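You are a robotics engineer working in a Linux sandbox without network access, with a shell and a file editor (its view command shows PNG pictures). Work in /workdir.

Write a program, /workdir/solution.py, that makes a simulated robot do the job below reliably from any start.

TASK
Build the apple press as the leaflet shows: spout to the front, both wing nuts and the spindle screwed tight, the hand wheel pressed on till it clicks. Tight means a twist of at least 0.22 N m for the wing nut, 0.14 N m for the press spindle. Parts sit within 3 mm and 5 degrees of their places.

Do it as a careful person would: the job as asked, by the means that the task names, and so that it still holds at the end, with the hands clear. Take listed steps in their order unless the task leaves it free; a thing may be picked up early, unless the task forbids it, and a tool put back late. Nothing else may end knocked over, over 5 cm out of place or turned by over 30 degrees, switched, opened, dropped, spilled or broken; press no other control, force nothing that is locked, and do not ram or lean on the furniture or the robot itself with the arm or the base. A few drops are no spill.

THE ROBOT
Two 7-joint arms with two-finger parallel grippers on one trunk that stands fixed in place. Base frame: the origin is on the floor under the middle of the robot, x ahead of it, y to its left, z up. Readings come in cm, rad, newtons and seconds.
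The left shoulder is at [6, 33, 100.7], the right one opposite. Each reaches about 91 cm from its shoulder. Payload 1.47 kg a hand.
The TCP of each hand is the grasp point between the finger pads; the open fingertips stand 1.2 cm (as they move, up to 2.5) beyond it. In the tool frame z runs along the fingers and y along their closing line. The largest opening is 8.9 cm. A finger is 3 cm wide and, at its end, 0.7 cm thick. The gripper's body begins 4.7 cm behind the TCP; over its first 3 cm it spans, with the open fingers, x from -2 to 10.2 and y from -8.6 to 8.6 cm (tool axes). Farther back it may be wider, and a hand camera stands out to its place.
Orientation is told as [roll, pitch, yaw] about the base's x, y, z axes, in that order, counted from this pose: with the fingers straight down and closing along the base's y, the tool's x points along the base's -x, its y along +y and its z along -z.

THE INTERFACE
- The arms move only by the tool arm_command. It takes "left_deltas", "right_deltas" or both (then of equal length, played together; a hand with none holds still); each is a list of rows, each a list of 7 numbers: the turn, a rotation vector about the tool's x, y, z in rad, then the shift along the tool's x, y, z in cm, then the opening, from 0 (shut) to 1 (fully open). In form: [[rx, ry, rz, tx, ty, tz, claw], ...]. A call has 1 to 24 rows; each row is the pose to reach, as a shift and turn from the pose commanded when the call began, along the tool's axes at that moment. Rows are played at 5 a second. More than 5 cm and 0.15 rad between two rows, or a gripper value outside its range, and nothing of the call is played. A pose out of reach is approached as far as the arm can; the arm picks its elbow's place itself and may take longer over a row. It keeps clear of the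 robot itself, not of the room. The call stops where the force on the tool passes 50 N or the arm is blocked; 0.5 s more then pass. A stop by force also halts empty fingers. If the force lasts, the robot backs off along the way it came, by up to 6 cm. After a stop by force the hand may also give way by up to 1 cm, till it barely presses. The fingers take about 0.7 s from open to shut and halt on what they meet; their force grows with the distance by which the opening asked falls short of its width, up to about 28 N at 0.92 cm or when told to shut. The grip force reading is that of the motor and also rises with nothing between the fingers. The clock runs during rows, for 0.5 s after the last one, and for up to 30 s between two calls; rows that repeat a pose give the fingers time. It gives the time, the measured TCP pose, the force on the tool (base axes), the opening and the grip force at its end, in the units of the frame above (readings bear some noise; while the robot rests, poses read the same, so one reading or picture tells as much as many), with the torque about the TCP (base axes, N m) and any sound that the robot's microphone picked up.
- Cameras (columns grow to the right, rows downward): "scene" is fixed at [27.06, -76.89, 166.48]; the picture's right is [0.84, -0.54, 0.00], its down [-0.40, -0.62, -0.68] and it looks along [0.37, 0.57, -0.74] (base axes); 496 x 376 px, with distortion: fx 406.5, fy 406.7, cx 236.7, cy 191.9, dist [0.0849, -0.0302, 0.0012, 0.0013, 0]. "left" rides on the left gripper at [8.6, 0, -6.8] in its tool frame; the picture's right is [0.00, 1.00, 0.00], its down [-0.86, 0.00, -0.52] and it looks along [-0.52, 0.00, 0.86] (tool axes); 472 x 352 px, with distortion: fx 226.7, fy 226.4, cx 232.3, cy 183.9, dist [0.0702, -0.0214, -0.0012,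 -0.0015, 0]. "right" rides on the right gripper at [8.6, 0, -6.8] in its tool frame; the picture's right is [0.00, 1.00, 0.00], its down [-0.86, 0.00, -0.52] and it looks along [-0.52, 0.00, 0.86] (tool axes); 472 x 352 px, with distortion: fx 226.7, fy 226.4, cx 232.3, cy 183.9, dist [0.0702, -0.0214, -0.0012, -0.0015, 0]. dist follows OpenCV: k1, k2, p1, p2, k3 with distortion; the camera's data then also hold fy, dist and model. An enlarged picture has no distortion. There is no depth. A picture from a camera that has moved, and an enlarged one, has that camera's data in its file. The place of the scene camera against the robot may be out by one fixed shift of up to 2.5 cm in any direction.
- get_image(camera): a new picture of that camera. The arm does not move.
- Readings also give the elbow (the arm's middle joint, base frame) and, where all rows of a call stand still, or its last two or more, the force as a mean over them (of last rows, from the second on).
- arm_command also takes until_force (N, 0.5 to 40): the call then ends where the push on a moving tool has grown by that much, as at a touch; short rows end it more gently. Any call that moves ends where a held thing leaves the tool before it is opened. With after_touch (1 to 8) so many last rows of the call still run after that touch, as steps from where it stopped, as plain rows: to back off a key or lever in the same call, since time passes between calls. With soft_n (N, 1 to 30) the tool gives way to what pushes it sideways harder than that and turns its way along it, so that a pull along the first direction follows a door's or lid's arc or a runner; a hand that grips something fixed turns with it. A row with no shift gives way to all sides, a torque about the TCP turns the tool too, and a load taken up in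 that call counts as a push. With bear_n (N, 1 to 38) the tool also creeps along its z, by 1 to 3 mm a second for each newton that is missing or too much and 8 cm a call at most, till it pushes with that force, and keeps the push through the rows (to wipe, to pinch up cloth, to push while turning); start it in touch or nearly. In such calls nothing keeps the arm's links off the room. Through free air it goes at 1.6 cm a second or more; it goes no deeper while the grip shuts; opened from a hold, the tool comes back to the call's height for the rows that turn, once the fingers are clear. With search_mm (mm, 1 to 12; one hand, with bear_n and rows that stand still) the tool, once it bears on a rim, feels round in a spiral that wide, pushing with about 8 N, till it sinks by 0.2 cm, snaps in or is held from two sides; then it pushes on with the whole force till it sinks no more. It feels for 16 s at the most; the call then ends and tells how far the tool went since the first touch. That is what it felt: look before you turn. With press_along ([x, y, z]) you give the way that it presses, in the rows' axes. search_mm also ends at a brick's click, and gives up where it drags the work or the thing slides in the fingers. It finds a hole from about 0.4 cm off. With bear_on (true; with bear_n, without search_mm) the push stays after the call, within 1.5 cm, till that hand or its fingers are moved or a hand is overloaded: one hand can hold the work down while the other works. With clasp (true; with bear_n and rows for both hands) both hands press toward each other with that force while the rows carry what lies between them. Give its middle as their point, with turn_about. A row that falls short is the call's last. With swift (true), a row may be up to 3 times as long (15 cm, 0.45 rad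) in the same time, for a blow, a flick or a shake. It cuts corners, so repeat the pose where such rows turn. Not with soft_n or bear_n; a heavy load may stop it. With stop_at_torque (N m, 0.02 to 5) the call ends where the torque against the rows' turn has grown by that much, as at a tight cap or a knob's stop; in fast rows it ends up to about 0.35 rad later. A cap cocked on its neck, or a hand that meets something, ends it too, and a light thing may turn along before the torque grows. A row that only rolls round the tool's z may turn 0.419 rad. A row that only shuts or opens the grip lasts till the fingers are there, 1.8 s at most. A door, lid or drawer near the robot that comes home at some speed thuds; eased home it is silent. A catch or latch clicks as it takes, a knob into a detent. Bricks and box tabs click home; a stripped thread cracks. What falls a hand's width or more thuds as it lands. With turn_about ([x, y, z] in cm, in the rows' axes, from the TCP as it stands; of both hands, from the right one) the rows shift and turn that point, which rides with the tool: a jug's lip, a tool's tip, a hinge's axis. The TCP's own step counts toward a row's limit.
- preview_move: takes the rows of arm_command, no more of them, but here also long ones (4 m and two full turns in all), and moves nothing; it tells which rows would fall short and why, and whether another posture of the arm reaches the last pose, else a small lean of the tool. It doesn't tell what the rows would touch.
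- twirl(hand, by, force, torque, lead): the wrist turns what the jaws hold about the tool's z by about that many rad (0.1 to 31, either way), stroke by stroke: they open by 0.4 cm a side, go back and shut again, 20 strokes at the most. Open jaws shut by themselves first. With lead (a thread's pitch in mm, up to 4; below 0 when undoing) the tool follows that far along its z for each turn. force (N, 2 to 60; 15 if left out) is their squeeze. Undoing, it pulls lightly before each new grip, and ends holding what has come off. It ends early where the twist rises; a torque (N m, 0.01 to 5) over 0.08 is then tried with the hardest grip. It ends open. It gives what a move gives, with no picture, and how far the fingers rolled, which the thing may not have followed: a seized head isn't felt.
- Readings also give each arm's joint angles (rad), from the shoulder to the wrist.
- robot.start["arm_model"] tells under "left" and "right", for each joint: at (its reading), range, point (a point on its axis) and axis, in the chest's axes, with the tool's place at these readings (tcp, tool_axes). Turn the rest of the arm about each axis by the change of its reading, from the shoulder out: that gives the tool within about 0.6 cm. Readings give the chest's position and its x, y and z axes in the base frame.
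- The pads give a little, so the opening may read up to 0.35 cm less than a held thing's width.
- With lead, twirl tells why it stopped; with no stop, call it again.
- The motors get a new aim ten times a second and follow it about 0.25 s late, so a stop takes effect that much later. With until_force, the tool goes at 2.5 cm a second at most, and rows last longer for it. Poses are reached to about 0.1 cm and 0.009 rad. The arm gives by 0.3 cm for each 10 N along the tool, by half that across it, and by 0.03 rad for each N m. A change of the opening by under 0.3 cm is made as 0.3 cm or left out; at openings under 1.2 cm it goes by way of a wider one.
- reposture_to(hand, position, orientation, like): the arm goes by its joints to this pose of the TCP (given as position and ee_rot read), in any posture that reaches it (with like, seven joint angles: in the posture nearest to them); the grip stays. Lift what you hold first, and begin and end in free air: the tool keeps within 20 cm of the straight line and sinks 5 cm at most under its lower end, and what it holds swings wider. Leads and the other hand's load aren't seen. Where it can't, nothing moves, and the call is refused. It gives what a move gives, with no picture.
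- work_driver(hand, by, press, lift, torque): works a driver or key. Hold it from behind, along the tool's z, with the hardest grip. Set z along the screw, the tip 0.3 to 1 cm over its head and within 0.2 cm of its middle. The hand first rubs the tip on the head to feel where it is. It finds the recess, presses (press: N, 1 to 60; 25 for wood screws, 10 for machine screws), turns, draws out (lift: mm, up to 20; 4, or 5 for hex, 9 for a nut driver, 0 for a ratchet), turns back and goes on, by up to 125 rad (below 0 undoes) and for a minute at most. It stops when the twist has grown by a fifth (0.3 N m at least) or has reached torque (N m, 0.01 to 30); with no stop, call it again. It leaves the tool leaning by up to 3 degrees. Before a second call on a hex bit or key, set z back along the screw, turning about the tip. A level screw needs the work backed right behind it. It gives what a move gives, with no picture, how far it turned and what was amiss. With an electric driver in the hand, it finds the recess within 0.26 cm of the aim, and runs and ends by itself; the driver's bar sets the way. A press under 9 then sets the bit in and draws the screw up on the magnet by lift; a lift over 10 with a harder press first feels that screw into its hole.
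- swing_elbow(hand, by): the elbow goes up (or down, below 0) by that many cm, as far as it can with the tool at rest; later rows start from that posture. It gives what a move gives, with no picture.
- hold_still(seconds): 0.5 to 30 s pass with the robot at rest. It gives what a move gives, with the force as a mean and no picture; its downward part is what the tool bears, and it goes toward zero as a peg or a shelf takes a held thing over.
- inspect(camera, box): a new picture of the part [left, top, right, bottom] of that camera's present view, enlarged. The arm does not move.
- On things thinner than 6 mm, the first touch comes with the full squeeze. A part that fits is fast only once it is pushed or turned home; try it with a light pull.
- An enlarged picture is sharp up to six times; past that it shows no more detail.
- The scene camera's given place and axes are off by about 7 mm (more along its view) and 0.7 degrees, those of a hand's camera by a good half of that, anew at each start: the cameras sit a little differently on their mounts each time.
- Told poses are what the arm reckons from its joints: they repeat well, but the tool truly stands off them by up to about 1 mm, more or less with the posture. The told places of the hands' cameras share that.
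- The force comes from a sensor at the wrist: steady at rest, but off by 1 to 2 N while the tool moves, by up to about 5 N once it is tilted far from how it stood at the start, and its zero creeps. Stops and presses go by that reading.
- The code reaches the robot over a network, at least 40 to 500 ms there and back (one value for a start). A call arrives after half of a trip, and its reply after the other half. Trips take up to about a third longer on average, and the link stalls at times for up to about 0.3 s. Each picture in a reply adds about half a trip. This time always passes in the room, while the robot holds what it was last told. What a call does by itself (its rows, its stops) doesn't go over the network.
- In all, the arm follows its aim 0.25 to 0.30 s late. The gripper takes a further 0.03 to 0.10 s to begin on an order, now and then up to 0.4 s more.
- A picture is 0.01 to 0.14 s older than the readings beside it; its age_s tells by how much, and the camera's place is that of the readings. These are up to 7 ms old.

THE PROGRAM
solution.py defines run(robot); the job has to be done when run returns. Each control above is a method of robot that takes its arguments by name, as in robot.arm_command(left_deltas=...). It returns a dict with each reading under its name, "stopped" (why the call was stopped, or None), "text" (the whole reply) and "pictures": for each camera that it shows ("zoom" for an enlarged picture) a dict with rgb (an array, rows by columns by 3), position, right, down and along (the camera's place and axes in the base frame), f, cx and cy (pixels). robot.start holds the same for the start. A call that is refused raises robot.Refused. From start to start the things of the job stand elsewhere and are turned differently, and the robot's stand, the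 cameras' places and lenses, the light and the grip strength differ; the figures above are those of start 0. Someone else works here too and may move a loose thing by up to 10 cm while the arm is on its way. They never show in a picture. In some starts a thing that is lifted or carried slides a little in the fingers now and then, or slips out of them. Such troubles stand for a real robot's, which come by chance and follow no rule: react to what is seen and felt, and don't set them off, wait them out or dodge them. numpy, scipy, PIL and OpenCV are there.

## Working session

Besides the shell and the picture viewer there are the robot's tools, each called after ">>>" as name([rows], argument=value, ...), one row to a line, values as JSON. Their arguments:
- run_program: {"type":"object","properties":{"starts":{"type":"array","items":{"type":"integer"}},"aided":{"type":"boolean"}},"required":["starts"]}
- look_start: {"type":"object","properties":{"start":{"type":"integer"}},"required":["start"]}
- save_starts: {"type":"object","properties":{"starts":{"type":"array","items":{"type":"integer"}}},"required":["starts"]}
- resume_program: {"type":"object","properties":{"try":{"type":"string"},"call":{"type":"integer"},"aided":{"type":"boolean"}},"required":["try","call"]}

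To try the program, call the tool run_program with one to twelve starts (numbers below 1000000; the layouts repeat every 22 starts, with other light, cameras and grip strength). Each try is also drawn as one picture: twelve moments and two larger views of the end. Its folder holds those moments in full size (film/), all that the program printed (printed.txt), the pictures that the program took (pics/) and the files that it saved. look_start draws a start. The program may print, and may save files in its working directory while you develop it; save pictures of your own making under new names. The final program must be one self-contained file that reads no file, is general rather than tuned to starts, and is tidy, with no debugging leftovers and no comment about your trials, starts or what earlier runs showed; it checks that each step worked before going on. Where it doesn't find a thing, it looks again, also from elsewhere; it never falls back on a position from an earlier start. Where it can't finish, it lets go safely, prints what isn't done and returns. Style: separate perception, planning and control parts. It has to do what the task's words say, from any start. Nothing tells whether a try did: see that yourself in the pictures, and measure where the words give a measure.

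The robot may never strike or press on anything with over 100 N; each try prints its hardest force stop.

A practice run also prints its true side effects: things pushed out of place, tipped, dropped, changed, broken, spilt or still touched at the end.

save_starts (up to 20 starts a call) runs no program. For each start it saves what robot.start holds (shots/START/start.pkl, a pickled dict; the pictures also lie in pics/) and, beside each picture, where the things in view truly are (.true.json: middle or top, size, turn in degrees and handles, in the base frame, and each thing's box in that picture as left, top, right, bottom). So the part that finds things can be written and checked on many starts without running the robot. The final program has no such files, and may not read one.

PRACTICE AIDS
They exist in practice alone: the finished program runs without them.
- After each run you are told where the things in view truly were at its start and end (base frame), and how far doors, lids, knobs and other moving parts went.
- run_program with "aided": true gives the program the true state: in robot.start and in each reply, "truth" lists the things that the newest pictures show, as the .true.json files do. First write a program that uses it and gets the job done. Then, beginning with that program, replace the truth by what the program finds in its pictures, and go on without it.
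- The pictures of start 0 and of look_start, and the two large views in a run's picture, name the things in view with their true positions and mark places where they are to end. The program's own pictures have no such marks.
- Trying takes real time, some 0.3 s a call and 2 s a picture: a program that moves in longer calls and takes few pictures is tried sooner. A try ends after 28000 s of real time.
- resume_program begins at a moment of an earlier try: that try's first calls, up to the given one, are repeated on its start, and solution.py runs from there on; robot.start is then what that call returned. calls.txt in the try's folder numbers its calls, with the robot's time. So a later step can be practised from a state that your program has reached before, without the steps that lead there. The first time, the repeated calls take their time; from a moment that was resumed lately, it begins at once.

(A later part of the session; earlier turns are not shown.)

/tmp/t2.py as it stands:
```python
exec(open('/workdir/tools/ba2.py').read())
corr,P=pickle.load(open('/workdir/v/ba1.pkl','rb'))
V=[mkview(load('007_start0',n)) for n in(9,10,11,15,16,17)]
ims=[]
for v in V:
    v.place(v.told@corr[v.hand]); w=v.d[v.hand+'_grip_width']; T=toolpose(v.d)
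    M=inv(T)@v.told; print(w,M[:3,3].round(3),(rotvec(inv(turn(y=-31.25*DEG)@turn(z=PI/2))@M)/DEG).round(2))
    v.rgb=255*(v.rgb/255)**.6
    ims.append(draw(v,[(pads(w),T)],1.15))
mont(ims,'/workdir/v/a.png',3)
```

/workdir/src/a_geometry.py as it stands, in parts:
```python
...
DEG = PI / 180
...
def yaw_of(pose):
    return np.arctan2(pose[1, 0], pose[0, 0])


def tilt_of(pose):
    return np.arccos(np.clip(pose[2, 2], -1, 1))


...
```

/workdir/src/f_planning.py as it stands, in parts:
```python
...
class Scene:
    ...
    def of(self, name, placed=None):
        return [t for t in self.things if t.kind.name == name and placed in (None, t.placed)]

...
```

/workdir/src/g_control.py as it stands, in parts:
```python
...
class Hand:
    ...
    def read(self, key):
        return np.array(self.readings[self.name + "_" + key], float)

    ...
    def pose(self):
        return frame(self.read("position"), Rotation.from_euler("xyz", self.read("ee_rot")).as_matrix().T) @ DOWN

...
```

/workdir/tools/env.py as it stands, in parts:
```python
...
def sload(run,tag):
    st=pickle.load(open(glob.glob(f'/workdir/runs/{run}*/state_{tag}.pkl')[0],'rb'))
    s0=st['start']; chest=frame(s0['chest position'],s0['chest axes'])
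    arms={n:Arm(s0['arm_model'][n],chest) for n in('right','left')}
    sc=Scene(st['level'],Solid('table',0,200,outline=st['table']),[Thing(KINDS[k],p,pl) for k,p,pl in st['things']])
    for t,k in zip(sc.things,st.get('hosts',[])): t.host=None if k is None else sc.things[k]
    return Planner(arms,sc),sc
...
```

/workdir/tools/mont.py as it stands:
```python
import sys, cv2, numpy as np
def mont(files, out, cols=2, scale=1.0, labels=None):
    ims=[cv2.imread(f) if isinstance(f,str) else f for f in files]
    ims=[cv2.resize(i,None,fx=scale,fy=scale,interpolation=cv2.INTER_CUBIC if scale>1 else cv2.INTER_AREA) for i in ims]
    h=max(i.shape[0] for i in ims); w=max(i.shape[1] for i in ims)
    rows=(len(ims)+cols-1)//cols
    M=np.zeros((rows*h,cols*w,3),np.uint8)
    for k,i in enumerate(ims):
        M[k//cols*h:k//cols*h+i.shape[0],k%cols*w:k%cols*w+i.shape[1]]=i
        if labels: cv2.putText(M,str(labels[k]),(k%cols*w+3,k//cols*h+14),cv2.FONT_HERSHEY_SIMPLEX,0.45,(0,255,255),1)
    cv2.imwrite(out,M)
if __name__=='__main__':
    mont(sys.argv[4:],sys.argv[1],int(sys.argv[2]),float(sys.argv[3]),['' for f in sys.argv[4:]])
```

```bash
cd /workdir && cat src/i_handling.py
```

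```text
# ======================================================================================
# Control: taking parts up, putting them down, screwing and pressing
# ======================================================================================

TOUCH, BUMP, DRAG = 5.0, 8.0, 38.0
SEATED, MOST_GIVE = 0.4, 4.4


@dataclass(frozen=True)
class Thread:
    """The pitch (mm) of a screw, the torque (N m) with which it is tightened, and the number of the site for that."""
    pitch: float
    torque: float
    site: int


def between_pads(hand, thing, hold):
    """A thing's pose in the hand, once the jaws have pushed it to their middle."""
    grasp = inv(hand.pose) @ thing.pose
    return shift(y=-apply(grasp, hold.grip.site.at[:3, 3])[1]) @ grasp


class Handler:
    """Takes parts from berth to berth and fastens them, checking each stage by sight and touch."""

    def __init__(self, mover, lookout):
        self.mover, self.lookout = mover, lookout
        self.scene, self.planner, self.hands = mover.scene, mover.planner, mover.hands

    def reach_for(self, thing, hold, spreads):
        """Brings an open hand round a thing, by a fresh look at it, and gives that hand."""
        hand, thing.pose = self.hands[hold.hand], hold.part
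        with self.planner.on_trial(hold):
            self.mover.travel(hand, hold.standoff, hold.joints, hold.opening)
            if not self.lookout.sight(hand, thing, spreads):
                raise Lost(thing)
        thing.pose = nearest_twin(thing.kind, thing.pose, hold.part)
        tool = thing.pose @ hold.grip.tool
        if gap(tool, hold.tool)[0] > 0.8 or gap(tool, hold.tool)[1] > 6 * DEG:
            raise Trouble("the %s stands otherwise than was planned for" % thing.kind.name)
        tool = shift(z=-hold.grip.site.sink) @ tool
        hand.go(shift(*hold.away) @ tool)
        if hand.feel(tool, SLOW, BUMP) and hand.feel(tool, SLOW, BUMP):
            self.back_off(hand, thing, hold)
        return hand

    def back_off(self, hand, thing, hold):
        hand.open_to(hold.opening)
        hand.go(shift(*hold.away) @ thing.pose @ hold.grip.tool)
        self.planner.ban(hold)
        raise Lost(thing, "could not be gripped")

    def grip(self, thing, hold, spreads=ON_LEVEL):
        hand = self.reach_for(thing, hold, spreads)
        hand.shut()
        width = hold.grip.site.width
        if abs(hand.width - width + 0.1) > min(0.4, 0.6 * width):
            self.back_off(hand, thing, hold)
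        return hand

    def take(self, thing, move):
        hand = self.grip(thing, move.take)
        self.mover.sounds.clear()
        hand.load, hand.grasp, hand.span, thing.host = thing, between_pads(hand, thing, move.take), hand.width, None
        hand.go(shift(z=move.source.entry + HOVER) @ hand.aim, 2 * SLOW)
        self.lookout.check_grasp(hand)
        return hand

    def aim(self, hand, berth, pose, spreads):
        """Where the load has to go, by a fresh look at it and at what is to receive it."""
        self.lookout.check_grasp(hand)
        if berth.host is None:
            return pose
        before = berth.host.pose
        self.lookout.check_host(hand, berth.host, spreads)
        return berth.host.pose @ inv(before) @ pose

    def lower(self, hand, pose, entry):
        """Lowers the load to a pose till it bears, and gives by how much it stands proud."""
        tool = pose @ inv(hand.grasp)
        hand.go(shift(z=entry + 0.4) @ tool, SLOW)
        heights = np.arange(entry + 0.4, -1.2, -CREEP)
        heights = heights[(heights > entry - 0.6) | (heights < 0.6) | (np.arange(len(heights)) % 3 == 0)]
        proud = np.inf
        for _ in range(4):
            hand.follow(shifted(tool, heights[heights < hand.aim[2, 3] - tool[2, 3], None] * UP), until_force=TOUCH)
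            before, proud = proud, hand.load.pose[2, 3] - pose[2, 3]
            if proud < 0.12 or before - proud < 0.08:
                break
        return proud

    def insert(self, hand, berth, pose):
        """Lowers the load into a berth, feeling for the way in if need be. Gives the pose reached, or None."""
        for spreads in (NEAR_LEVEL, ON_LEVEL):
            pose = self.aim(hand, berth, pose, spreads)
            touch = self.lower(hand, pose, berth.entry)
            if touch < (SEATED if berth.host else HOVER):
                return pose
            if berth.host:
                hand.seek(BUMP, 3)
                proud = hand.load.pose[2, 3] - pose[2, 3]
                if proud < SEATED + np.clip(touch - berth.entry, 0, SEATED):
                    hand.feel(shift(z=proud) @ pose @ inv(hand.grasp), CREEP, 3.0)
                    return pose
            hand.go(shift(z=pose[2, 3] + berth.entry + HOVER - hand.load.pose[2, 3]) @ hand.aim, SLOW)
        return None

    def let_go(self, hand, hold):
        hand.relax()
        hand.load = None
        hand.open_to(hold.opening)
        hand.go(shift(*hold.away) @ hand.aim, 2 * SLOW)

    def put(self, hand, hold, berth):
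        """Leaves the load in a berth."""
        thing = hand.load
        self.mover.travel(hand, shift(z=berth.entry + HOVER) @ hold.part @ inv(hand.grasp), hold.joints)
        pose = self.insert(hand, berth, hold.part)
        if pose is None:
            self.planner.ban(hold)
            raise Lost(berth.host or thing, "did not take the " + thing.kind.name if berth.host else "found no footing")
        self.let_go(hand, hold)
        thing.pose, thing.host = pose @ inv(hold.part) @ berth.rest, berth.host
        if not (self.lookout.sight(hand, thing, AS_LEFT) or self.lookout.confirm(thing, AS_LEFT)):
            raise Lost(thing)

    def carry(self, thing, plan):
        """Makes the move that `plan` gives."""
        move = self.planner.routable(thing, plan)
        self.put(self.take(thing, move), move.leave, move.target)
        return move

    def bring(self, thing, goal):
        """Brings a part to its goal, changing the grip on the way where that is needed."""
        for _ in range(4):
            if self.carry(thing, lambda: self.planner.next_move(thing, goal)).target is goal:
                return
        raise Trouble("the %s did not get to its place" % thing.kind.name)

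    def nudge(self, thing, hold, change):
        """Slides a part a little on its seat, if it can be gripped."""
        pose = thing.pose
        with contextlib.suppress(Trouble):
            hand = self.grip(thing, hold)
            try:
                hand.go(change @ thing.pose @ inv(between_pads(hand, thing, hold)), CREEP)
                pose = change @ pose
            finally:
                self.let_go(hand, hold)
        thing.pose = nearest_twin(thing.kind, thing.pose, pose)
        self.scene.move(thing, pose)

    def set_down(self, hand):
        """Lays whatever the jaws still hold on a free part of the table, and opens them."""
        thing = hand.load
        hand.span = 0.0
        hand.call("hold_still", seconds=1.0)
        if hand.width > 0.15:
            self.mover.travel(hand, *self.planner.free_ground(hand.name, hand.pose, hand.balls, [thing]))
            hand.feel(shift(z=-4 * HOVER) @ hand.aim, SLOW / 2, TOUCH)
            hand.relax()
        hand.load = None
        hand.open_to(hand.width + 2.4)

    def pull(self, base, hold, offset):
        """Drags the base by one of its posts; the aim runs ahead, as the arm gives under the load."""
        hand = self.grip(base, hold)
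        start, way = hand.aim, unit(offset)
        for _ in range(4):
            missing = min(way @ (offset - (hand.pose - start)[:3, 3]), MOST_GIVE - gap(hand.aim, hand.pose)[0])
            if missing < 0.3 or hand.feel(shift(*missing * way) @ hand.aim, SLOW, DRAG):
                break
        moved = (hand.pose - start)[:3, 3] * (1, 1, 0)
        post = np.argmin(np.linalg.norm(posts_of(base.pose) - start[:3, 3], axis=1))
        base.pose = dragged(base.pose, post, moved)[-1]
        self.let_go(hand, hold)
        if not self.lookout.sight(hand, base, reach=1.5):
            raise Lost(base)

    def run_down(self, thing, seat, thread):
        """Turns a part that stands on its thread till it meets its seat."""
        hold = self.planner.turning_hold(thing, seat)
        hand = self.reach_for(thing, hold, ON_AXIS)
        for _ in range(8):
            stopped = hand.twirl(4 * PI, thread.pitch)
            hand.open_to(hold.opening)
            gripped = hand.pose @ inv(hold.grip.tool)
            thing.pose = shift(*thing.pose[:2, 3], gripped[2, 3]) @ turn(z=yaw_of(gripped))
            if not self.lookout.sight(hand, thing, ON_AXIS) or stopped:
                break
            hand.go(nearest_twin(thing.kind, thing.pose, gripped) @ hold.grip.tool, SLOW)
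        hand.go(shift(*hold.away) @ hand.aim, 2 * SLOW)
        if abs(thing.pose[2, 3] - seat[2, 3]) > SEATED:
            raise Trouble("the %s has not gone down to its seat" % thing.kind.name)
        thing.pose = shift(z=seat[2, 3] - thing.pose[2, 3]) @ thing.pose

    def tighten(self, thing, seat, thread):
        """Tightens a seated screw in a grip that can't slide round it."""
        hold = self.planner.turning_hold(thing, seat, thread.site)
        hand = self.grip(thing, hold, ON_AXIS)
        tight = hand.twist(thread.torque)
        self.let_go(hand, hold)
        if not (self.lookout.sight(hand, thing, ON_AXIS) and tight):
            raise Trouble("the %s is not tight" % thing.kind.name)
        thing.pose = shift(z=seat[2, 3] - thing.pose[2, 3]) @ thing.pose

    def press(self, thing, seat):
        """Pushes a part home with the shut fingers, harder and harder till it is heard to snap on."""
        hold = self.planner.turning_hold(thing, seat)
        hand, top = self.hands[hold.hand], corners_of(thing)[:, 2].max()
        tool = shift(z=top + fingertip(0) - hold.tool[2, 3]) @ hold.tool
        self.mover.travel(hand, shift(z=HOVER) @ tool, hold.joints, 0)
        hand.open_to(0)
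        hand.feel(shift(z=-HOVER) @ tool, SLOW / 2, TOUCH)
        for force in (20.0, 30.0, 40.0, None):
            if not self.mover.heard_snap():
                hand.relax()
                hand.follow(line(hand.aim, shift(z=-MOST_GIVE) @ hand.aim, 0.21), **({"until_force": force} if force else {}))
        hand.relax()
        hand.go(shift(z=3.0) @ tool, 2 * SLOW)
        if not self.mover.heard_snap():
            raise Trouble("the %s did not snap on" % thing.kind.name)
        thing.pose = shift(z=seat[2, 3] - thing.pose[2, 3]) @ thing.pose
```

```bash
cd /workdir && cat dev/t2.py && cat dev/hooks.py | head -150 && cat res.sh
```

```text
def run(robot):
    robot, st = prepare(robot)
    A = Assembly(robot); m = A.mover; restore(m, st)
    try:
        if not st:
            m.unfold(); A.lookout.get_bearings(); snapshot(m, 'found')
            for t in A.scene.things: say('have', t.kind.name, ps(t.pose), vs_truth(t))
        taken = []
        for step in A.steps:
            placed = [t for t in A.scene.of(step.part, True) if t not in taken]
            if not placed: break
            goal = A.scene.one(step.host).pose @ step.place if step.host else placed[0].pose
            t = min(placed, key=lambda t: gap(t.pose, goal)[0]); taken.append(t)
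            A.fitted[step] = A.finished[step] = t; t.host = A.scene.one(step.host) if step.host else None
        A.go_on(); A.withdraw()
    except (Trouble, SystemExit) as e:
        import traceback; say('END', repr(e), [f.name + ':%d' % f.lineno for f in traceback.extract_tb(e.__traceback__)][-4:])
    print('undone', [s.title for s in A.undone()][:1], 'cpu %.0f' % time.process_time())


# ---- development hooks ----
import pickle, time, base64, zlib
np.set_printoptions(suppress=True, linewidth=220, precision=3)
class Dev:
    calls = 0; n = 0; truth = {}; keep = True; log = None; full = None
def say(*a):
    t = ' '.join(str(x) for x in a)
    if Dev.log is None: Dev.log = open('log.txt', 'w')
    Dev.log.write('[%d] %s\n' % (Dev.calls, t)); Dev.log.flush()
class Spy:
    def __init__(s, robot): s._r = robot; s.start = robot.start; s.Refused = robot.Refused; s.note(robot.start)
    def note(s, reply):
        if reply.get('truth'): Dev.truth = reply['truth']
    def __getattr__(s, name):
        f = getattr(s._r, name)
        def g(**k):
            Dev.calls += 1
            try: r = f(**k)
            except s._r.Refused as e:
                say('REFUSED', name, e); raise
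            s.note(r)
            h = k.get('hand') or ('left' if 'left_deltas' in k else 'right' if 'right_deltas' in k else None)
            if h:
                if Dev.full is None: Dev.full = open('full.txt', 'w')
                rows = k.get(h + '_deltas')
                Dev.full.write('[%d] t%.1f %s %s %s -> %s %s w%s F%s T%s g%s\n' % (Dev.calls, r['t'], h[0], name[:4], ('n%d %s' % (len(rows), np.round(rows[-1], 3))) if rows else '', r[h + '_position'], r[h + '_ee_rot'], r[h + '_grip_width'], r[h + '_ft_force'], r[h + '_ft_torque'], r[h + '_gripper_force'])); Dev.full.flush()
            lines = [l for l in r.get('text', '').split('\n') if l and not l.startswith(('left_', 'right_', 'chest', 't:', 'truth')) and 'joints allow a turn' not in l and 'times; it has an f' not in l]
            if lines:
                say(name, {a: b for a, b in k.items() if 'deltas' not in a and a not in ('position', 'orientation', 'like')}, '->', ' | '.join(lines).replace("the force on the tool changed by as much as was asked; the commanded pose now lies on the row's line, as far along as the tool got", 'TOUCH')[:420])
            return r
        return g
def true_poses(name):
    out = []
    for t in Dev.truth or []:
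        if t['name'].split()[-1] == name:
            P = shift(*t['centre'][:2], t['foot_top_z'][0]) @ turn(z=t['yaw'] * DEG)
            out.append((P @ shift(0, 1.6) if name == 'pan' else P, t))
    return out
def vs_truth(thing, pose=None):
    pose = thing.pose if pose is None else pose
    T = true_poses(thing.kind.name)
    if not T: return ''
    mid = apply(pose, thing.kind.shape.middle)
    if thing.kind.name == 'pan': mid = apply(pose, (0, -1.6, 1.2))
    P, t = min(T, key=lambda e: np.linalg.norm(np.array(e[1]['centre']) - mid))
    per = {'disc': 45, 'wheel': 72, 'pan': 360, 'base': 360}.get(thing.kind.name, 180)
    return 'err %s yaw %.1f (true tilt %s)' % (np.round(mid - t['centre'], 2), wrap(yaw_of(pose) / DEG - t['yaw'], per), t.get('tilt'))
def ps(p): return '%s y%.1f t%.1f' % (np.round(p[:3, 3], 2), yaw_of(p) / DEG, tilt_of(p) / DEG)
def dp(a, b):
    return '%s %s' % (np.round(b[:3, 3] - a[:3, 3], 3), np.round(rotvec(b @ inv(a)) / DEG, 2))
def overlay(view, items, tag):
    if not Dev.keep: return
    im = cv2.resize(np.clip(view.rgb[:, :, ::-1], 0, 255).astype('u1'), None, fx=1, fy=1)
    for sh, po in items:
        P, _ = view.contour(sh, po, [o for o in items if o[1] is not po])
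        for x, y in view.project(P): cv2.circle(im, (int(round(x * 16)), int(round(y * 16))), 8, (0, 255, 0), -1, cv2.LINE_AA, 4)
    cv2.putText(im, '%d %s' % (Dev.calls, tag), (3, 14), cv2.FONT_HERSHEY_SIMPLEX, 0.5, (0, 255, 255), 1)
    cv2.imwrite('o%04d_%s.jpg' % (Dev.calls, tag), im, [cv2.IMWRITE_JPEG_QUALITY, 88])
_look = Hand.look
def look(self, *a, **k):
    v = Dev.view = _look(self, *a, **k)
    if Dev.keep:
        pickle.dump(dict(rgb=np.clip(v.rgb / np.float32(self.balance) + .5, 0, 255).astype('u1'), f=v.f, cx=v.centre[0], cy=v.centre[1], tool=self.pose, mount=self.mount, balance=self.balance, width=self.width, distance=v.scale * v.f,
                         things=[(t.kind.name, t.pose, t.placed) for t in Dev.scene.things], truth=Dev.truth), open('v%04d.pkl' % Dev.calls, 'wb'))
    return v
Hand.look = look
_refit = Lookout.refit
def refit(self, hand, thing, *a, **k):
    v, f = _refit(self, hand, thing, *a, **k)
    say('refit', thing.kind.name, 'sup %.2f n%d' % (f.support, f.count), dp(thing.pose, f.pose), vs_truth(thing, f.pose))
    overlay(v, [(thing.kind.shape, f.pose)] + bodies(self.scene.things, [thing]), 'fit_' + thing.kind.name)
    return v, f
Lookout.refit = refit
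_cg = Lookout.check_grasp
def check_grasp(self, hand, *a, **k):
    g = hand.grasp; f = _cg(self, hand, *a, **k)
    say('grasp', hand.load.kind.name, 'sup %.2f n%d' % (f.support, f.count), 'tool-frame', dp(g, hand.grasp), 'w', hand.width, vs_truth(hand.load))
    overlay(Dev.view, bodies(self.scene.things), 'held_' + hand.load.kind.name)
    return f
Lookout.check_grasp = check_grasp
_tr = Mover._travel
def _travel(self, hand, goal, joints, *a):
    c = Dev.calls; _tr(self, hand, goal, joints, *a)
    say('travel', hand.name, np.round(goal[:3, 3], 1), 'calls', Dev.calls - c, 'miss', dp(goal, hand.pose), 'dq %.2f' % np.abs(hand.joints - joints).max())
Mover._travel = _travel
def snapshot(mover, tag):
    sc = mover.scene
    st = dict(level=sc.level, table=sc.table.outline, things=[(t.kind.name, t.pose, t.placed) for t in sc.things], hosts=[sc.things.index(t.host) if t.host in sc.things else None for t in sc.things], calls=Dev.calls,
              hands={n: (h.mount, h.balance, h.claw) for n, h in mover.hands.items()}, start={k: v for k, v in Dev.start.items() if k in ('arm_model', 'chest position', 'chest axes')},
              lens={n: h.lens for n, h in mover.hands.items()}, readings={k: v for k, v in mover.readings.items() if k.startswith(('left_', 'right_'))})
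    pickle.dump(st, open('state_%s.pkl' % tag, 'wb')); say('SNAPSHOT', tag)
STATE = None
def prepare(robot):
    robot = Spy(robot)
    st = pickle.loads(zlib.decompress(base64.b64decode(STATE))) if STATE else None
    if st:
        robot.start = {**st['readings'], **robot.start, **st['start'], 'pictures': {n: {**l, 'rgb': np.zeros((352, 472, 3))} for n, l in st['lens'].items()}}
        Dev.calls = st['calls']
    Dev.start = robot.start
    return robot, st
def restore(mover, st):
    Dev.scene = sc = mover.scene
    if st:
        sc.level, sc.table = st['level'], Solid('table', 0, 200, outline=st['table'])
        sc.things += [Thing(KINDS[k], shift(*p[:3, 3]) @ turn(*rotvec(p)), pl) for k, p, pl in st['things']]
        for t, k in zip(sc.things, st.get('hosts', [])): t.host = None if k is None else sc.things[k]
        for n, h in mover.hands.items(): h.mount, h.balance, h.claw = st['hands'][n]

_pt = Hand.pass_through
def pass_through(self, poses, **k):
    q = self.joints
    try: _pt(self, poses, **k)
    except Trouble:
        say('NOT ARRIVED', self.name, ps(self.pose), dp(self.pose, poses[-1]), 'q0', q, 'q', self.joints, 'ik', self.arm.solve(poses[-1])); raise
Hand.pass_through = pass_through
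def wrapped(cls, name, note):
    f = getattr(cls, name)
    def g(self, *a, **k):
        r = f(self, *a, **k); t = note(self, r, *a, **k)
        if t: say(name, t)
        return r
    setattr(cls, name, g)
def ft(h): return '%s %s' % (h.read("ft_force"), h.read("ft_torque"))
wrapped(Handler, 'lower', lambda s, r, hand, pose, entry: '%s proud %.2f %s %s %s' % (hand.load.kind.name, r, dp(pose, hand.load.pose), ft(hand), vs_truth(hand.load)))
wrapped(Hand, 'seek', lambda s, r, *a: ps(s.load.pose) + ft(s))
wrapped(Lookout, 'sight', lambda s, r, hand, thing, *a, **k: None if r else 'NOT SEEN ' + thing.kind.name)
wrapped(Lookout, 'study', lambda s, r, thing: '%s %s %s' % (thing.kind.name, r, ps(s.scene.things[-1].pose if r else thing.pose)))
wrapped(Lookout, 'look_near', lambda s, r, kind, *a: '%s lacks %d' % (kind.name, s.scene.lacks(kind)))
wrapped(Planner, 'routable', lambda s, m, thing, plan: '%s c%.1f %s w%.1f t%.0f>%.0f %s -> %s %s' % (thing.kind.name, m.cost, m.take.hand, m.take.grip.site.width, 180 - tilt_of(m.take.tool) / DEG, 180 - tilt_of(m.leave.tool) / DEG, ps(m.take.part), ps(m.leave.part), m.target.host and m.target.host.kind.name))
wrapped(Assembly, 'fit_part', lambda s, t, step: 'misfit ' + dp(t.host.pose @ shift(z=step.travel) @ step.place, t.pose))
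_work = Assembly.work_on
def work_on(self, step):
    say('=====', step.title, 'cpu %.0f' % time.process_time())
    try: _work(self, step)
    except Trouble as e:
        import traceback; say('TROUBLE', repr(e), [f.name + ':%d' % f.lineno for f in traceback.extract_tb(e.__traceback__)][-4:])
        Dev.troubles += 1
        if Dev.troubles > MAX_TROUBLES: raise SystemExit
        raise
    snapshot(self.mover, step.title.replace(' ', '_'))
    if step.title.replace(' ', '_') == LAST: raise SystemExit
Assembly.work_on = work_on
Dev.troubles, MAX_TROUBLES, FIRST, LAST = 0, 6, None, None
def rel(base, t):
    p = true_place(t, Dev.scene); return '%s %s y%.1f' % (t.kind.name, np.round((inv(base.pose) @ t.pose)[:2, 3], 2), yaw_of(inv(p) @ t.pose) / DEG)
def true_rel(t):
    B, T = true_poses('base'), true_poses(t.kind.name)
    return np.round((inv(B[0][0]) @ T[0][0])[:2, 3], 2) if B and T else ''
#!/bin/bash
# ./res.sh RUN TAG [LAST] [main]  -> solution.py that goes on from a snapshot; prints the call number
cd /workdir
python3 - "$@" <<'P' > dev/_state.py
import sys,pickle,zlib,base64
run,tag=sys.argv[1:3]; last=sys.argv[3] if len(sys.argv)>3 else None
st=pickle.load(open(f'runs/{run}/state_{tag}.pkl','rb'))
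print('STATE = %r\nFIRST, LAST = %r, %r'%(base64.b64encode(zlib.compress(pickle.dumps(st))).decode(),tag,last))
print('resume',run,'call',st['calls'],file=sys.stderr)
P
./build.sh dev/hooks.py ${4:-dev/t2.py} dev/_state.py
```

```bash
cd /workdir && cat src/j_assembly.py
```

```text
# ======================================================================================
# Control: the steps of the leaflet
# ======================================================================================

ATTEMPTS = 10
NUT_THREAD, SPINDLE_THREAD = Thread(1.25, 0.33, -1), Thread(1.75, 0.21, 0)
CONCENTRIC = ("pan", "disc", "hoop", "plate")


@dataclass(eq=False)
class Step:
    """A part goes to `place` in the frame of its host, over the length `entry`.

    A part that is fastened first rests higher by `travel`; it is then screwed down or, with no thread, pressed down.
    With `centring`, the step ends with a check that the round parts stand in the middle of the base.
    """
    title: str
    part: str
    host: str = None
    place: np.ndarray = None
    entry: float = 0.0
    travel: float = 0.0
    thread: Thread = None
    centring: bool = False


def leaflet():
    sides = {"first": -POST_X, "second": POST_X}
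    yield Step("base within reach", "base")
    yield Step("juice pan", "pan", "base", shift(z=BASE_TOP), 1.3, centring=True)
    yield Step("basket disc", "disc", "pan", shift(z=PAN_FLOOR), 1.2, centring=True)
    for number, k in enumerate((2, 6, 1, 3, 5, 7, 0, 4), 1):
        yield Step("stave %d" % number, "stave", "disc", slot(k), DISC_FACE - SLOT_FLOOR, centring=number == 8)
    yield Step("basket hoop", "hoop", "disc", shift(z=SLOT_FLOOR + STAVE_LENGTH - HOOP_RECESS), HOOP_RECESS, centring=True)
    yield Step("pressing plate", "plate", "base", shift(z=BASE_TOP + PAN_FLOOR + DISC_TOP), 5.2, centring=True)
    for side, x in sides.items():
        yield Step(side + " spacer", "spacer", "base", shift(x, 0, POST_TOP), ROD_TOP - POST_TOP)
    yield Step("cross beam", "beam", "base", shift(z=BEAM_LEVEL), ROD_TOP - BEAM_LEVEL)
    for side, x in sides.items():
        seat = BEAM_LEVEL + BEAM_TOP
        yield Step(side + " wing nut", "nut", "base", shift(x, 0, seat), NUT_SLIDE, ROD_TOP - NUT_SLIDE - seat, NUT_THREAD)
    yield Step("spindle", "spindle", "beam", shift(z=BUSH_TOP - THREAD_LENGTH), SPINDLE_SLIDE,
               THREAD_LENGTH - SPINDLE_SLIDE, SPINDLE_THREAD)
    yield Step("hand wheel", "wheel", "spindle", shift(z=COLLAR_TOP), PIN_TOP - COLLAR_TOP - SNAP_DEPTH, SNAP_DEPTH,
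               centring=True)


def true_place(thing, scene):
    """The pose in which a round part stands in the middle of the base, and square to it if that shows.

    Once the staves are in, the disc can only be moved with the pan, so the two share what they are apart.
    """
    base = scene.one("base")
    place = shift(*base.pose[:2, 3], thing.pose[2, 3]) @ turn(z=yaw_of(base.pose if thing.kind.spins else thing.pose))
    if thing.kind.name == "pan" and scene.of("stave", True):
        disc = scene.one("disc")
        return blend(place, true_place(disc, scene) @ inv(disc.pose) @ thing.pose, 0.6)
    return place


def is_true(pose, place):
    """Whether a round part's middle, and a point as far out as the staves, are near enough to their places."""
    distance, angle = gap(pose, place)
    return distance < 0.14 and distance + SLOT_RADIUS * angle < 0.2


class Assembly:
    """Works through the leaflet, and tries a step again when something has gone wrong."""

    def __init__(self, robot):
        self.mover = Mover(robot)
        self.lookout = Lookout(self.mover)
        self.handler = Handler(self.mover, self.lookout)
        self.scene, self.planner = self.mover.scene, self.mover.planner
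        self.steps, self.fitted, self.finished = list(leaflet()), {}, {}

    def undone(self):
        return [step for step in self.steps if self.finished.get(step) not in self.scene.things]

    def place_base(self):
        scene, planner, base = self.scene, self.planner, self.scene.one("base")
        walk = Walk(planner)
        way = walk.plan()
        keep_out = [(base.kind.shape, pose) for pose in way[::3] + way[-1:]]
        for thing in [t for t in scene.things if t is not base and t.kind.sites and walk.room(way, [t]).min() < 1.0]:
            self.handler.carry(thing, lambda: planner.move_aside(thing, keep_out))
        for _ in range(20):
            pull = walk.shortfall(base.pose) > 0 and walk.next_pull(base.pose, scene.things, (7, 5, 3, 1.5))
            if not pull:
                break
            self.handler.pull(base, walk.hold(*pull), pull[1])
        return base

    def fit_part(self, step):
        """Brings a part to where it rests before it is fastened, and checks that it sits there."""
        scene, host, place = self.scene, self.scene.one(step.host), shift(z=step.travel) @ step.place
        goal = Berth(host.pose @ place, step.entry, host)
        loose = scene.of(step.part, False)
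        thing = self.planner.easiest([t for t in loose if t.host is host] or loose, goal)
        self.handler.bring(thing, goal)
        distance, angle = gap(thing.pose, host.pose @ place)
        if step.part not in CONCENTRIC and (distance > 0.25 or angle > 3.5 * DEG):
            raise Trouble("the %s sits askew" % step.part)
        return thing

    def true_up(self):
        """Centres on the base the round parts, which have some play in their seats; the lowest comes first."""
        base = self.scene.one("base")
        things = [thing for name in CONCENTRIC for thing in self.scene.of(name, True)]
        for _ in range(6):
            self.lookout.compare(base, things)
            for thing in things:
                place = true_place(thing, self.scene)
                hold = not is_true(thing.pose, place) and self.planner.holds(thing, Berth(thing.pose)).best()
                if hold:
                    self.handler.nudge(thing, hold, place @ inv(thing.pose))
                    break
            else:
                return

    def work_on(self, step):
        scene = self.scene
        if self.fitted.get(step) not in scene.things:
            if not scene.of(step.part, False):
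                self.lookout.find(KINDS[step.part])
            self.fitted[step] = self.fit_part(step) if step.host else self.place_base()
            self.fitted[step].placed = True
        thing = self.fitted[step]
        if step.thread:
            self.handler.run_down(thing, thing.host.pose @ step.place, step.thread)
            self.handler.tighten(thing, thing.host.pose @ step.place, step.thread)
        elif step.travel:
            self.handler.press(thing, thing.host.pose @ step.place)
        if step.centring:
            self.true_up()
        self.finished[step] = thing

    def free_hands(self):
        """Sets down what is still held, and gives those things."""
        loads = [(hand, hand.load) for hand in self.mover.hands.values() if hand.load]
        for hand, _ in loads:
            self.handler.set_down(hand)
        return [load for _, load in loads]

    def attempt(self, step, lost):
        """One attempt at a step; `lost` lists the things that have to be looked for first."""
        try:
            for thing in self.free_hands():
                lost[:] = [other for other in lost if other is not thing] + [thing]
            while lost:
                self.lookout.recover(lost.pop())
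            self.work_on(step)
            self.planner.banned.clear()
        except Trouble as trouble:
            print("%s: %s" % (step.title, trouble))
            lost += [trouble.thing] if isinstance(trouble, Lost) else []

    def build(self):
        self.mover.unfold()
        self.lookout.get_bearings()
        self.go_on()

    def go_on(self):
        attempts, lost = collections.Counter(), []
        while (steps := self.undone()) and attempts[steps[0]] < ATTEMPTS:
            attempts[steps[0]] += 1
            self.attempt(steps[0], lost)

    def withdraw(self):
        """Lets go of everything and takes the hands out of the way."""
        with contextlib.suppress(Trouble):
            self.free_hands()
        for hand in self.mover.hands.values():
            with contextlib.suppress(Trouble):
                self.mover.rest(hand)


def run(robot):
    assembly = Assembly(robot)
    try:
        assembly.build()
    except Trouble as trouble:
        print(trouble)
    finally:
        assembly.withdraw()
    undone = assembly.undone()
    print("Not done: " + ", ".join(step.title for step in undone) if undone else "The press is built.")
```

```bash
cd /workdir && cat tools/env.py && W=200 ./lg 041_start45 | grep "routable\|TROUBLE\|study\|look_near" | cut -c1-200 && grep -n "stave" src/b_parts.py
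```

```text
import os,sys,glob,json,pickle,time; os.environ['OMP_NUM_THREADS']='1'; os.environ['OPENBLAS_NUM_THREADS']='1'
sys.path.insert(0,'/workdir/tools')
for _f in sorted(glob.glob('/workdir/src/[a-z]_*.py')): exec(compile(open(_f).read(),_f,'exec'))
cv2.setNumThreads(1); np.set_printoptions(suppress=True,linewidth=200,precision=3)
from mont import mont
def load(run,n):
    d=pickle.load(open(glob.glob(f'/workdir/runs/{run}/v{n:03d}.pkl')[0],'rb')); d['pic']=list(d['pictures'].values())[0]; return d
def toolpose(d):
    h=d['hand']; T=shift(*d[h+'_position']); T[:3,:3]=Rotation.from_euler('xyz',d[h+'_ee_rot']).as_matrix()@np.diag([-1,1,-1]); return T
def truth(s):
    T={}
    for c in('scene','left','right'):
        for t in json.load(open(f'/workdir/shots/{s}/pics/000_{c}.true.json'))['things']: T[(t['name'],tuple(t['centre']))]=t
    out=[]
    for t in T.values():
        n=t['name'].split()[-1]; P=shift(*t['centre'][:2],t['foot_top_z'][0])@turn(z=t['yaw']*DEG)
        out.append((n,P@shift(0,1.6) if n=='pan' else P))
    return out
def draw(v,items,sc=1.0,col=(0,255,0)):
    im=cv2.resize(np.clip(v.rgb[:,:,::-1],0,255).astype('u1'),None,fx=sc,fy=sc,interpolation=cv2.INTER_CUBIC)
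    for sh,po in items:
        P,_=v.contour(sh,po,[o for o in items if o[1] is not po])
        for x,y in (v.project(P)+.5)*sc-.5: cv2.circle(im,(int(round(x*16)),int(round(y*16))),9,col,-1,cv2.LINE_AA,4)
    return im
def vload(run,n):
    d=pickle.load(open(glob.glob(f'/workdir/runs/{run}*/v{n:04d}.pkl')[0],'rb'))
    v=View(d,d['tool']@d['mount'],[(finger_screen(round(d['width'],1)),d['tool'])],1.0,d['distance']); v.d=d
    v.rgb=v.rgb*np.float32(d['balance']); v.things=[Thing(KINDS[k],p,pl) for k,p,pl in d['things']]; return v
def bgr(v,gamma=1.0): return (255*(np.clip(v.rgb[:,:,::-1],0,255)/255)**gamma).astype('u1')
def sload(run,tag):
    st=pickle.load(open(glob.glob(f'/workdir/runs/{run}*/state_{tag}.pkl')[0],'rb'))
    s0=st['start']; chest=frame(s0['chest position'],s0['chest axes'])
    arms={n:Arm(s0['arm_model'][n],chest) for n in('right','left')}
    sc=Scene(st['level'],Solid('table',0,200,outline=st['table']),[Thing(KINDS[k],p,pl) for k,p,pl in st['things']])
    for t,k in zip(sc.things,st.get('hosts',[])): t.host=None if k is None else sc.things[k]
    return Planner(arms,sc),sc
def chain(pl,thing,goal):
    for k in range(4):
        t=time.time(); m=pl.next_move(thing,goal)
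        if m is None: print('  NONE %.1fs'%(time.time()-t)); return False
        print('  c%.1f %s w%.1f t%.0f>%.0f'%(m.cost,m.take.hand,m.take.grip.site.width,180-tilt_of(m.take.tool)/DEG,180-tilt_of(m.leave.tool)/DEG),m.leave.part[:3,3].round(1),'tilt %.0f'%(tilt_of(m.leave.part)/DEG),m.target is goal,'%.1fs'%(time.time()-t))
        thing.pose,thing.host=m.leave.part,m.target.host
        if m.target is goal: return True
def survey_views(run,small=True):
    d=glob.glob(f'/workdir/runs/{run}*')[0]; st=pickle.load(open(d+'/state_found.pkl','rb')); out=[]
    for k,f in enumerate(sorted(glob.glob(d+'/pics/*_zoom.json'),key=lambda f:int(os.path.basename(f).split('_')[0]))[6:21]):
        if (k%3!=0)!=small: continue
        j=json.load(open(f)); j['rgb']=cv2.imread(f[:-4]+'png')[:,:,::-1]; mount,bal,_=st['hands'][STATIONS[k//3][0]]
        tool=frame(j['position'],[j['right'],j['down'],j['along']]); u,_,w=np.linalg.svd(tool[:3,:3]); tool[:3,:3]=u@w; tool=tool@inv(CAMERA_MOUNT)
        out.append(View(j,tool@mount,[(finger_screen(8.9),tool)],bal))
    return out
[93] study spindle True [67.19 -44.45 74.52] y7.7 t0.0
[97] study nut True [57.05 -35.46 74.02] y114.7 t0.0
[101] study nut True [52.02 -36.35 74.02] y97.3 t0.0
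[101] routable beam c0.5 right w3.4 t0>0 [55.77 -14.98 74.02] y-91.7 t0.0 -> [54. -64. 74.02] y90.0 t0.0 None
[107] TROUBLE Lost('the beam is not where it was') ['carry:2342', 'take:2274', 'grip:2266', 'reach_for:2248']
[112] study beam True [54.15 -12.37 74.02] y88.4 t0.0
[112] look_near beam lacks 0
[112] routable beam c0.1 left w3.4 t0>0 [54.15 -12.37 74.02] y-91.6 t0.0 -> [64. 42. 74.02] y0.0 t0.0 None
[159] routable pan c1.0 left w0.5 t0>0 [81.43 10.14 74.02] y-93.0 t0.0 -> [65.98 -16.69 75.31] y-83.2 t0.0 base
[182] study pan True [83.01 19.59 74.02] y-32.4 t0.0
[182] look_near pan lacks 0
[182] routable pan c1.7 left w0.5 t8>8 [83.01 19.59 74.02] y-32.4 t0.0 -> [65.98 -16.69 75.31] y-83.2 t0.0 base
[222] routable disc c1.3 right w3.2 t15>15 [80.96 -37.32 74.02] y-179.6 t0.0 -> [65.97 -16.73 75.72] y-172.8 t0.0 pan
[243] routable stave c0.9 right w0.8 t22>22 [60.4 5.81 74.62] y94.1 t0.0 -> [65.41 -11.88 76.32] y7.0 t0.0 disc
[262] routable stave c1.1 right w0.8 t22>22 [60.11 10.39 74.62] y-85.9 t0.0 -> [66.57 -21.59 76.32] y-172.9 t0.0 disc
[280] routable stave c1.0 right w0.8 t0>0 [53.38 14.59 74.62] y-86.3 t0.0 -> [68.97 -12.88 76.31] y142.2 t0.0 disc
[299] routable stave c1.2 right w0.8 t0>0 [53.69 10.02 74.62] y93.2 t0.0 -> [62.1 -13.71 76.3] y52.3 t0.0 disc
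[310] TROUBLE Lost('the stave slipped') ['pass_through:1843', 'follow:1833', 'rows:1827', 'call:1821']
[316] study stave True [59.52 19.63 74.62] y93.9 t0.0
[316] look_near stave lacks 0
[316] routable stave c1.2 right w0.8 t0>0 [54. 5.44 74.62] y-86.6 t0.0 -> [62.1 -13.71 76.3] y-127.7 t0.0 disc
[333] routable stave c1.4 right w0.8 t8>8 [53.08 19.19 74.62] y-86.2 t0.0 -> [62.92 -20.6 76.32] y-37.8 t0.0 disc
[352] routable stave c1.6 right w0.8 t8>8 [59.81 14.97 74.62] y-86.2 t0.0 -> [69.81 -19.72 76.32] y52.2 t0.0 disc
[372] TROUBLE Trouble('no way to move the stave') ['bring:2348', 'carry:2341', 'g:2745', 'routable:1506']
[372] TROUBLE Trouble('no way to move the stave') ['bring:2348', 'carry:2341', 'g:2745', 'routable:1506']
[372] TROUBLE Trouble('no way to move the stave') ['bring:2348', 'carry:2341', 'g:2745', 'routable:1506']
[372] TROUBLE Trouble('no way to move the stave') ['bring:2348', 'carry:2341', 'g:2745', 'routable:1506']
54:                "spacer": self.stances[:1], "stave": self.stances[:1], "nut": self.stances[:1]}.get(self.name, self.stances)
104:def stave_kind():
112:    return Kind("stave", shape, "wood", stances, twins, sites, 8)
189:    stave_kind(),
```

```bash
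cd /workdir && cat > /tmp/a.py <<'E'
exec(open('/workdir/tools/env.py').read())
for tag in ('found','stave_3','stave_4','stave_6'):
    pl,sc=sload('041_start45',tag)
    print(tag)
    for t in sc.of('stave'): print('  ',t.pose[:3,3].round(2),round(yaw_of(t.pose)/DEG),round(tilt_of(t.pose)/DEG),t.placed,t.host and t.host.kind.name)
E
python3 /tmp/a.py; W=200 ./lg 041_start45 299 318; sed -n '/^class Lookout/,$p' src/h_lookout.py
```

```text
found
   [59.81 14.97 74.62] 94 0 False rack
   [60.11 10.39 74.62] 94 0 False rack
   [60.4   5.81 74.62] 94 0 False rack
   [53.69 10.02 74.62] 93 0 False rack
   [53.38 14.59 74.62] 94 0 False rack
   [59.47 19.59 74.62] 94 0 False rack
   [53.08 19.19 74.62] 94 0 False rack
   [54.    5.44 74.62] 93 0 False rack
stave_3
   [59.81 14.97 74.62] 94 0 False rack
   [ 66.59 -21.51  76.3 ] -173 0 True disc
   [ 65.3  -11.84  76.3 ] 7 0 True disc
   [53.69 10.02 74.62] 93 0 False rack
   [ 68.93 -12.85  76.3 ] -38 0 True disc
   [59.47 19.59 74.62] 94 0 False rack
   [53.08 19.19 74.62] 94 0 False rack
   [54.    5.44 74.62] 93 0 False rack
stave_4
   [59.81 14.97 74.62] 94 0 False rack
   [ 66.55 -21.52  76.32] -173 0 True disc
   [ 65.27 -11.86  76.32] 7 0 True disc
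   [ 68.89 -12.87  76.32] -38 0 True disc
   [59.47 19.59 74.62] 94 0 False rack
   [53.08 19.19 74.62] 94 0 False rack
   [ 62.15 -13.75  76.32] 52 0 True disc
   [59.52 19.63 74.62] 94 0 False rack
stave_6
   [ 69.89 -19.69  76.3 ] -128 0 True disc
   [ 66.59 -21.52  76.3 ] -173 0 True disc
   [ 65.32 -11.86  76.3 ] 7 0 True disc
   [ 68.94 -12.86  76.3 ] -38 0 True disc
   [59.47 19.59 74.62] 94 0 False rack
   [ 63.02 -20.59  76.3 ] 142 0 True disc
   [ 62.2  -13.75  76.3 ] 52 0 True disc
   [59.52 19.63 74.62] 94 0 False rack
[299] refit stave sup 0.90 n105 [-0.043 -0.009 0.] [0. 0. -0.16] err [0.03 0.05 -0.05] yaw 0.1 
[299] fit_part misfit [-0.043 -0.009 0.] [0. 0. -0.16]
[299] SNAPSHOT stave_3
[299] ===== stave 4 cpu 94
[299] routable stave c1.2 right w0.8 t0>0 [53.69 10.02 74.62] y93.2 t0.0 -> [62.1 -13.71 76.3] y52.3 t0.0 disc
[304] refit stave sup 0.99 n105 [0.027 -0.047 0.] [0. -0. 0.5] err [0.02 -0.03 0.07] yaw -0.3 
[309] grasp stave sup 0.94 n71 tool-frame [0.005 0.007 0.] [-0.04 -0. 0.22] w 0.8 err [0.01 0.05 0.07] yaw -0.5 
[310] {} -> stopped in row 10 (right hand): the held thing left the tool; the commanded pose is now the measured one
[310] NOT ARRIVED right [53.69 10.01 92.13] y93.6 t179.9 [0.03 -0.038 0.001] [0.11 0.01 0.09] q0 [0.424 0.75 0.443 1.367 -0.337 1.1 -0.716] q [0.431 0.688 0.461 1.264 -0.304 1.258 -0.74] ik (array([[0
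[310] TROUBLE Lost('the stave slipped') ['pass_through:1843', 'follow:1833', 'rows:1827', 'call:1821']
[316] study stave True [59.52 19.63 74.62] y93.9 t0.0
[316] look_near stave lacks 0
[316] ===== stave 4 cpu 99
[316] routable stave c1.2 right w0.8 t0>0 [54. 5.44 74.62] y-86.6 t0.0 -> [62.1 -13.71 76.3] y-127.7 t0.0 disc
[318] refit stave sup 0.84 n105 [0.055 -0.043 0.] [0. 0. 0.34] err [0.05 -0. 0.07] yaw -0.2 
class Lookout:
    """Takes pictures with the hands' cameras and keeps the scene up to date."""

    def __init__(self, mover):
        self.mover, self.scene, self.planner, self.hands = mover, mover.scene, mover.planner, mover.hands

    def survey(self, shifted_by=(0, 0)):
        """Pictures of the whole table, as (hand, picture, tool pose, box)."""
        shots = []
        for name, y in STATIONS:
            hand = self.hands[name]
            self.mover.travel(hand, outward(53 + shifted_by[0], y + shifted_by[1], 112, 31 * DEG), opening=FULL_OPENING)
            shots += [(hand, hand.picture(box), hand.pose, box) for box in (OVERVIEW,) + TILES]
        return shots

    @staticmethod
    def views_for(kind, shots):
        """Large parts are looked for in the overviews, small ones in the enlarged tiles."""
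        small = kind.shape.extent < 4.5 and kind.name != "stave"
        return [hand.view_of(picture, tool, FULL_OPENING) for hand, picture, tool, box in shots if (box in TILES) == small]

    def shoot_fingers(self, hand):
        self.mover.travel(hand, outward(70, FINGER_STATIONS[hand.name], 104, 50 * DEG))
        shots = []
        for claw, box in FINGER_SHOTS:
            hand.open_to(claw * FULL_OPENING)
            hand.call("hold_still", seconds=0.6)
            shots.append((hand.picture(box), hand.width))
        return finger_views(shots)

    def sides_of(self, hand, thing, count):
        """Viewpoints on a thing that differ as much as possible."""
        options = [o for o in self.planner.viewpoints(hand.name, thing.middle, 36, hand.balls) if o[0] < 2.6]
        chosen = options[:1]
        while len(chosen) < min(count, len(options)):
            chosen.append(max(options, key=lambda o: min(gap(o[2], c[2])[1] + 0.02 * gap(o[2], c[2])[0] for c in chosen)))
        return sorted(chosen, key=lambda option: option[3][6]), len(options)

    def calibrate(self, hand, fingers, targets):
        """Finds how the camera sits on the hand, from its fingers and from a part seen from several sides."""
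        (sides, _), thing = max(((self.sides_of(hand, thing, 5), thing) for thing in targets), key=lambda e: e[0][1])
        shape, sights = thing.kind.shape, []
        for _, _, pose, joints in sides:
            self.mover.travel(hand, pose, joints)
            view = hand.look(corners_of(thing), 3.0)
            found = track([view], shape, thing.pose, ON_LEVEL, 1.5, ())
            if found.support > 0.45:
                sights.append((view, hand.pose, shape))
                thing.pose = found.pose
        for _ in range(2):
            hand.mount, thing.pose = adjust_mount(hand.mount, fingers, sights, thing.pose)
        return thing.pose[2, 3]

    def get_bearings(self):
        """Calibrates the cameras and finds the table and all that stands on it."""
        scene = self.scene
        fingers = {hand: self.shoot_fingers(hand) for hand in self.hands.values()}
        shots = self.survey()
        for hand, views in fingers.items():
            hand.mount = adjust_mount(rough_mount(views), views)[0]
            hand.balance = white_balance([picture for owner, picture, _, box in shots if owner is hand and box == OVERVIEW])
        scene.table = Solid("table", 0, 200, outline=table_outline(self.views_for(KINDS["base"], shots), scene.level))
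        self.read_survey(shots, ("base", "pan", "disc"))
        targets = scene.of("pan") + scene.of("disc")
        if targets:
            scene.level = float(np.mean([self.calibrate(hand, views, targets) for hand, views in fingers.items()]))
        scene.things.clear()
        self.read_survey(shots, [name for name, kind in KINDS.items() if kind.colour != "steel"])
        for kind in KINDS.values():
            self.comb(shots, kind)
        for kind in KINDS.values():
            holders = scene.of("holder") if kind.name == "spindle" else []
            with contextlib.suppress(Trouble):
                self.find(kind, holders[0].middle if holders else None)

    def read_survey(self, shots, names):
        """Adds the parts that a survey shows plainly."""
        scene = self.scene
        for kind in (KINDS[name] for name in names):
            scene.things += find_parts(self.views_for(kind, shots), kind, scene.table, scene.level, scene.things, kind.count)

    def comb(self, shots, kind):
        """Looks closely at the likeliest places that a survey shows for the missing parts of a kind."""
        scene, decoys = self.scene, []
        while (missing := scene.lacks(kind)) and len(decoys) < 3:
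            suspects = find_parts(self.views_for(kind, shots), kind, scene.table, scene.level, scene.things + decoys,
                                  missing, FAINT_MERIT)
            decoys += [suspect for suspect in suspects if not self.study(suspect)]
            if not suspects:
                return

    def visit(self, point, distance, avoid=()):
        """Brings a camera over a point, and gives its hand; `avoid` lists tool poses that were tried before."""
        options = [(cost + 0.01 * gap(h.pose, pose)[0] + 0.3 * gap(h.pose, pose)[1]
                    + sum(2 * ramp(gap(tried, pose)[1], 1.5, 0) for tried in avoid), h, pose, joints)
                   for h in self.hands.values() for reach in (distance, distance + 8)
                   for cost, _, pose, joints in self.planner.viewpoints(h.name, point, reach, hand_with(FULL_OPENING))]
        if not options:
            raise Trouble("no viewpoint")
        _, hand, pose, joints = min(options, key=lambda option: option[0])
        self.mover.travel(hand, pose, joints, FULL_OPENING)
        return hand

    def study(self, suspect):
        """Adds to the scene the part that a close look, from one side or two, shows where one is suspected."""
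        scene, kind, point, tried = self.scene, suspect.kind, suspect.middle, []
        with contextlib.suppress(Trouble):
            for _ in range(2):
                hand = self.visit(point, 28, avoid=tried)
                tried.append(hand.pose)
                view = hand.look(ball(point, kind.shape.extent + 2))
                if found := find_parts([view], kind, patch(point, 1.5), scene.level, scene.things, 1):
                    scene.things += found
                    return True
        return False

    def look_near(self, kind, point, radius, tried):
        """Looks for one part of a kind round a point, from a side that was not yet tried."""
        scene = self.scene
        hand = self.visit(point, 38, avoid=tried)
        tried.append(hand.pose)
        view = hand.look(ball(point, radius + kind.shape.extent))
        for suspect in find_parts([view], kind, patch(point, radius), scene.level, scene.things, 1, FAINT_MERIT):
            self.study(suspect)

    def find(self, kind, near=None):
        """Finds the missing parts of a kind: first near a point, then all over the table."""
        scene, tried = self.scene, []
        for shifted_by in ((4, 8), (-3, -8), (0, 0)):
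            for _ in range(2):
                if near is not None and scene.lacks(kind):
                    self.look_near(kind, near * (1, 1, 0) + scene.level * UP, 12, tried)
            if scene.lacks(kind):
                self.comb(self.survey(shifted_by), kind)
        if scene.lacks(kind):
            raise Trouble("a %s is missing" % kind.name)

    def refit(self, hand, thing, spreads, reach):
        """Fits a thing anew in a fresh picture from where the hand is."""
        view = hand.look(corners_of(thing))
        return view, track([view], thing.kind.shape, thing.pose, spreads, reach, bodies(self.scene.things, [thing]))

    def sight(self, hand, thing, spreads=ON_LEVEL, reach=0.6):
        """Brings a thing's pose up to date, and tells whether it is still there."""
        scene, others = self.scene, bodies(self.scene.things, [thing])
        view, found = self.refit(hand, thing, spreads, reach)
        by_outline = 1.2 * found.support if scene.guests(thing) else found.support - 0.22
        value, pose = max(merit([view], thing.kind, found, others), by_outline), found.pose
        if value < 0.68 and thing.host is None and len(thing.kind.stances) > 1:
            for rival, other_pose in search([view], thing.kind, patch(thing.middle, 1.0), scene.level, others):
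                if rival > value + 0.06:
                    value, pose = rival, other_pose
        if value >= LEAST_MERIT:
            scene.move(thing, pose)
        return value >= LEAST_MERIT

    def confirm(self, thing, spreads=ON_LEVEL):
        """Tells whether a thing is where it is thought to be, by a look from one good viewpoint or two."""
        tried = []
        for _ in range(2):
            hand = self.visit(thing.middle, 24 + thing.kind.shape.extent, avoid=tried)
            tried.append(hand.pose)
            if self.sight(hand, thing, spreads, 1.0):
                return True
        return False

    def compare(self, base, things):
        """Measures where parts stand on the base, in a picture whose camera is placed by the base itself."""
        scene, shape = self.scene, base.kind.shape
        view, found = self.refit(self.visit(base.pose[:3, 3] + 4 * UP, 36), base, ON_LEVEL, 0.8)
        found = fit([view], shape, found.pose, NEAR_UPRIGHT, 0.2, bodies(scene.things, [base]))
        if found.support < 0.4:
            raise Lost(base)
        view.place(base.pose @ inv(found.pose) @ view.pose)
        for thing in things:
            found = track([view], thing.kind.shape, thing.pose, ON_LEVEL, 0.5, bodies(scene.things, [thing]))
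            if found.support > 0.45 and found.count > 60:
                scene.move(thing, found.pose)

    def relocate(self, thing):
        """Looks for a thing that has gone, and takes what stood in it along to where it is now."""
        scene, company = self.scene, [thing] + self.scene.guests(thing)
        known = scene.things[:] = [other for other in scene.things if other not in company]
        try:
            self.find(thing.kind, thing.middle)
        except Trouble:
            scene.things += company if thing.placed or not thing.kind.sites else []
            raise
        if len(company) > 1 or thing.kind.name == "base":
            found = next(other for other in scene.of(thing.kind.name) if other not in known)
            scene.things[:] = known + company
            scene.move(thing, nearest_twin(thing.kind, found.pose, thing.pose))

    def recover(self, thing):
        """Finds out what has become of a thing that was not where it was expected."""
        root = thing
        while root.host:
            root = root.host
        for suspect in dict.fromkeys([root, thing]):
            loose = suspect.kind.sites and not (suspect.host or suspect.placed)
            if loose or not self.confirm(suspect):
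                self.relocate(suspect)

    def check_host(self, hand, host, spreads):
        """Measures, past the load, where the thing stands that is to receive it."""
        _, found = self.refit(hand, host, spreads, 0.6)
        if found.support < 0.35:
            raise Lost(host)
        self.scene.move(host, found.pose)

    def check_grasp(self, hand):
        """Measures how the load lies in the hand."""
        load = hand.load
        view = hand.look(corners_of(load))
        found = fit_held(view, load.kind.shape, load.pose, hand.pose, bodies(self.scene.things, [load]))
        if found.support < 0.3:
            raise Lost(load, "has shifted in the hand")
        hand.grasp, load.pose = inv(hand.pose) @ found.pose, found.pose
        return found
```

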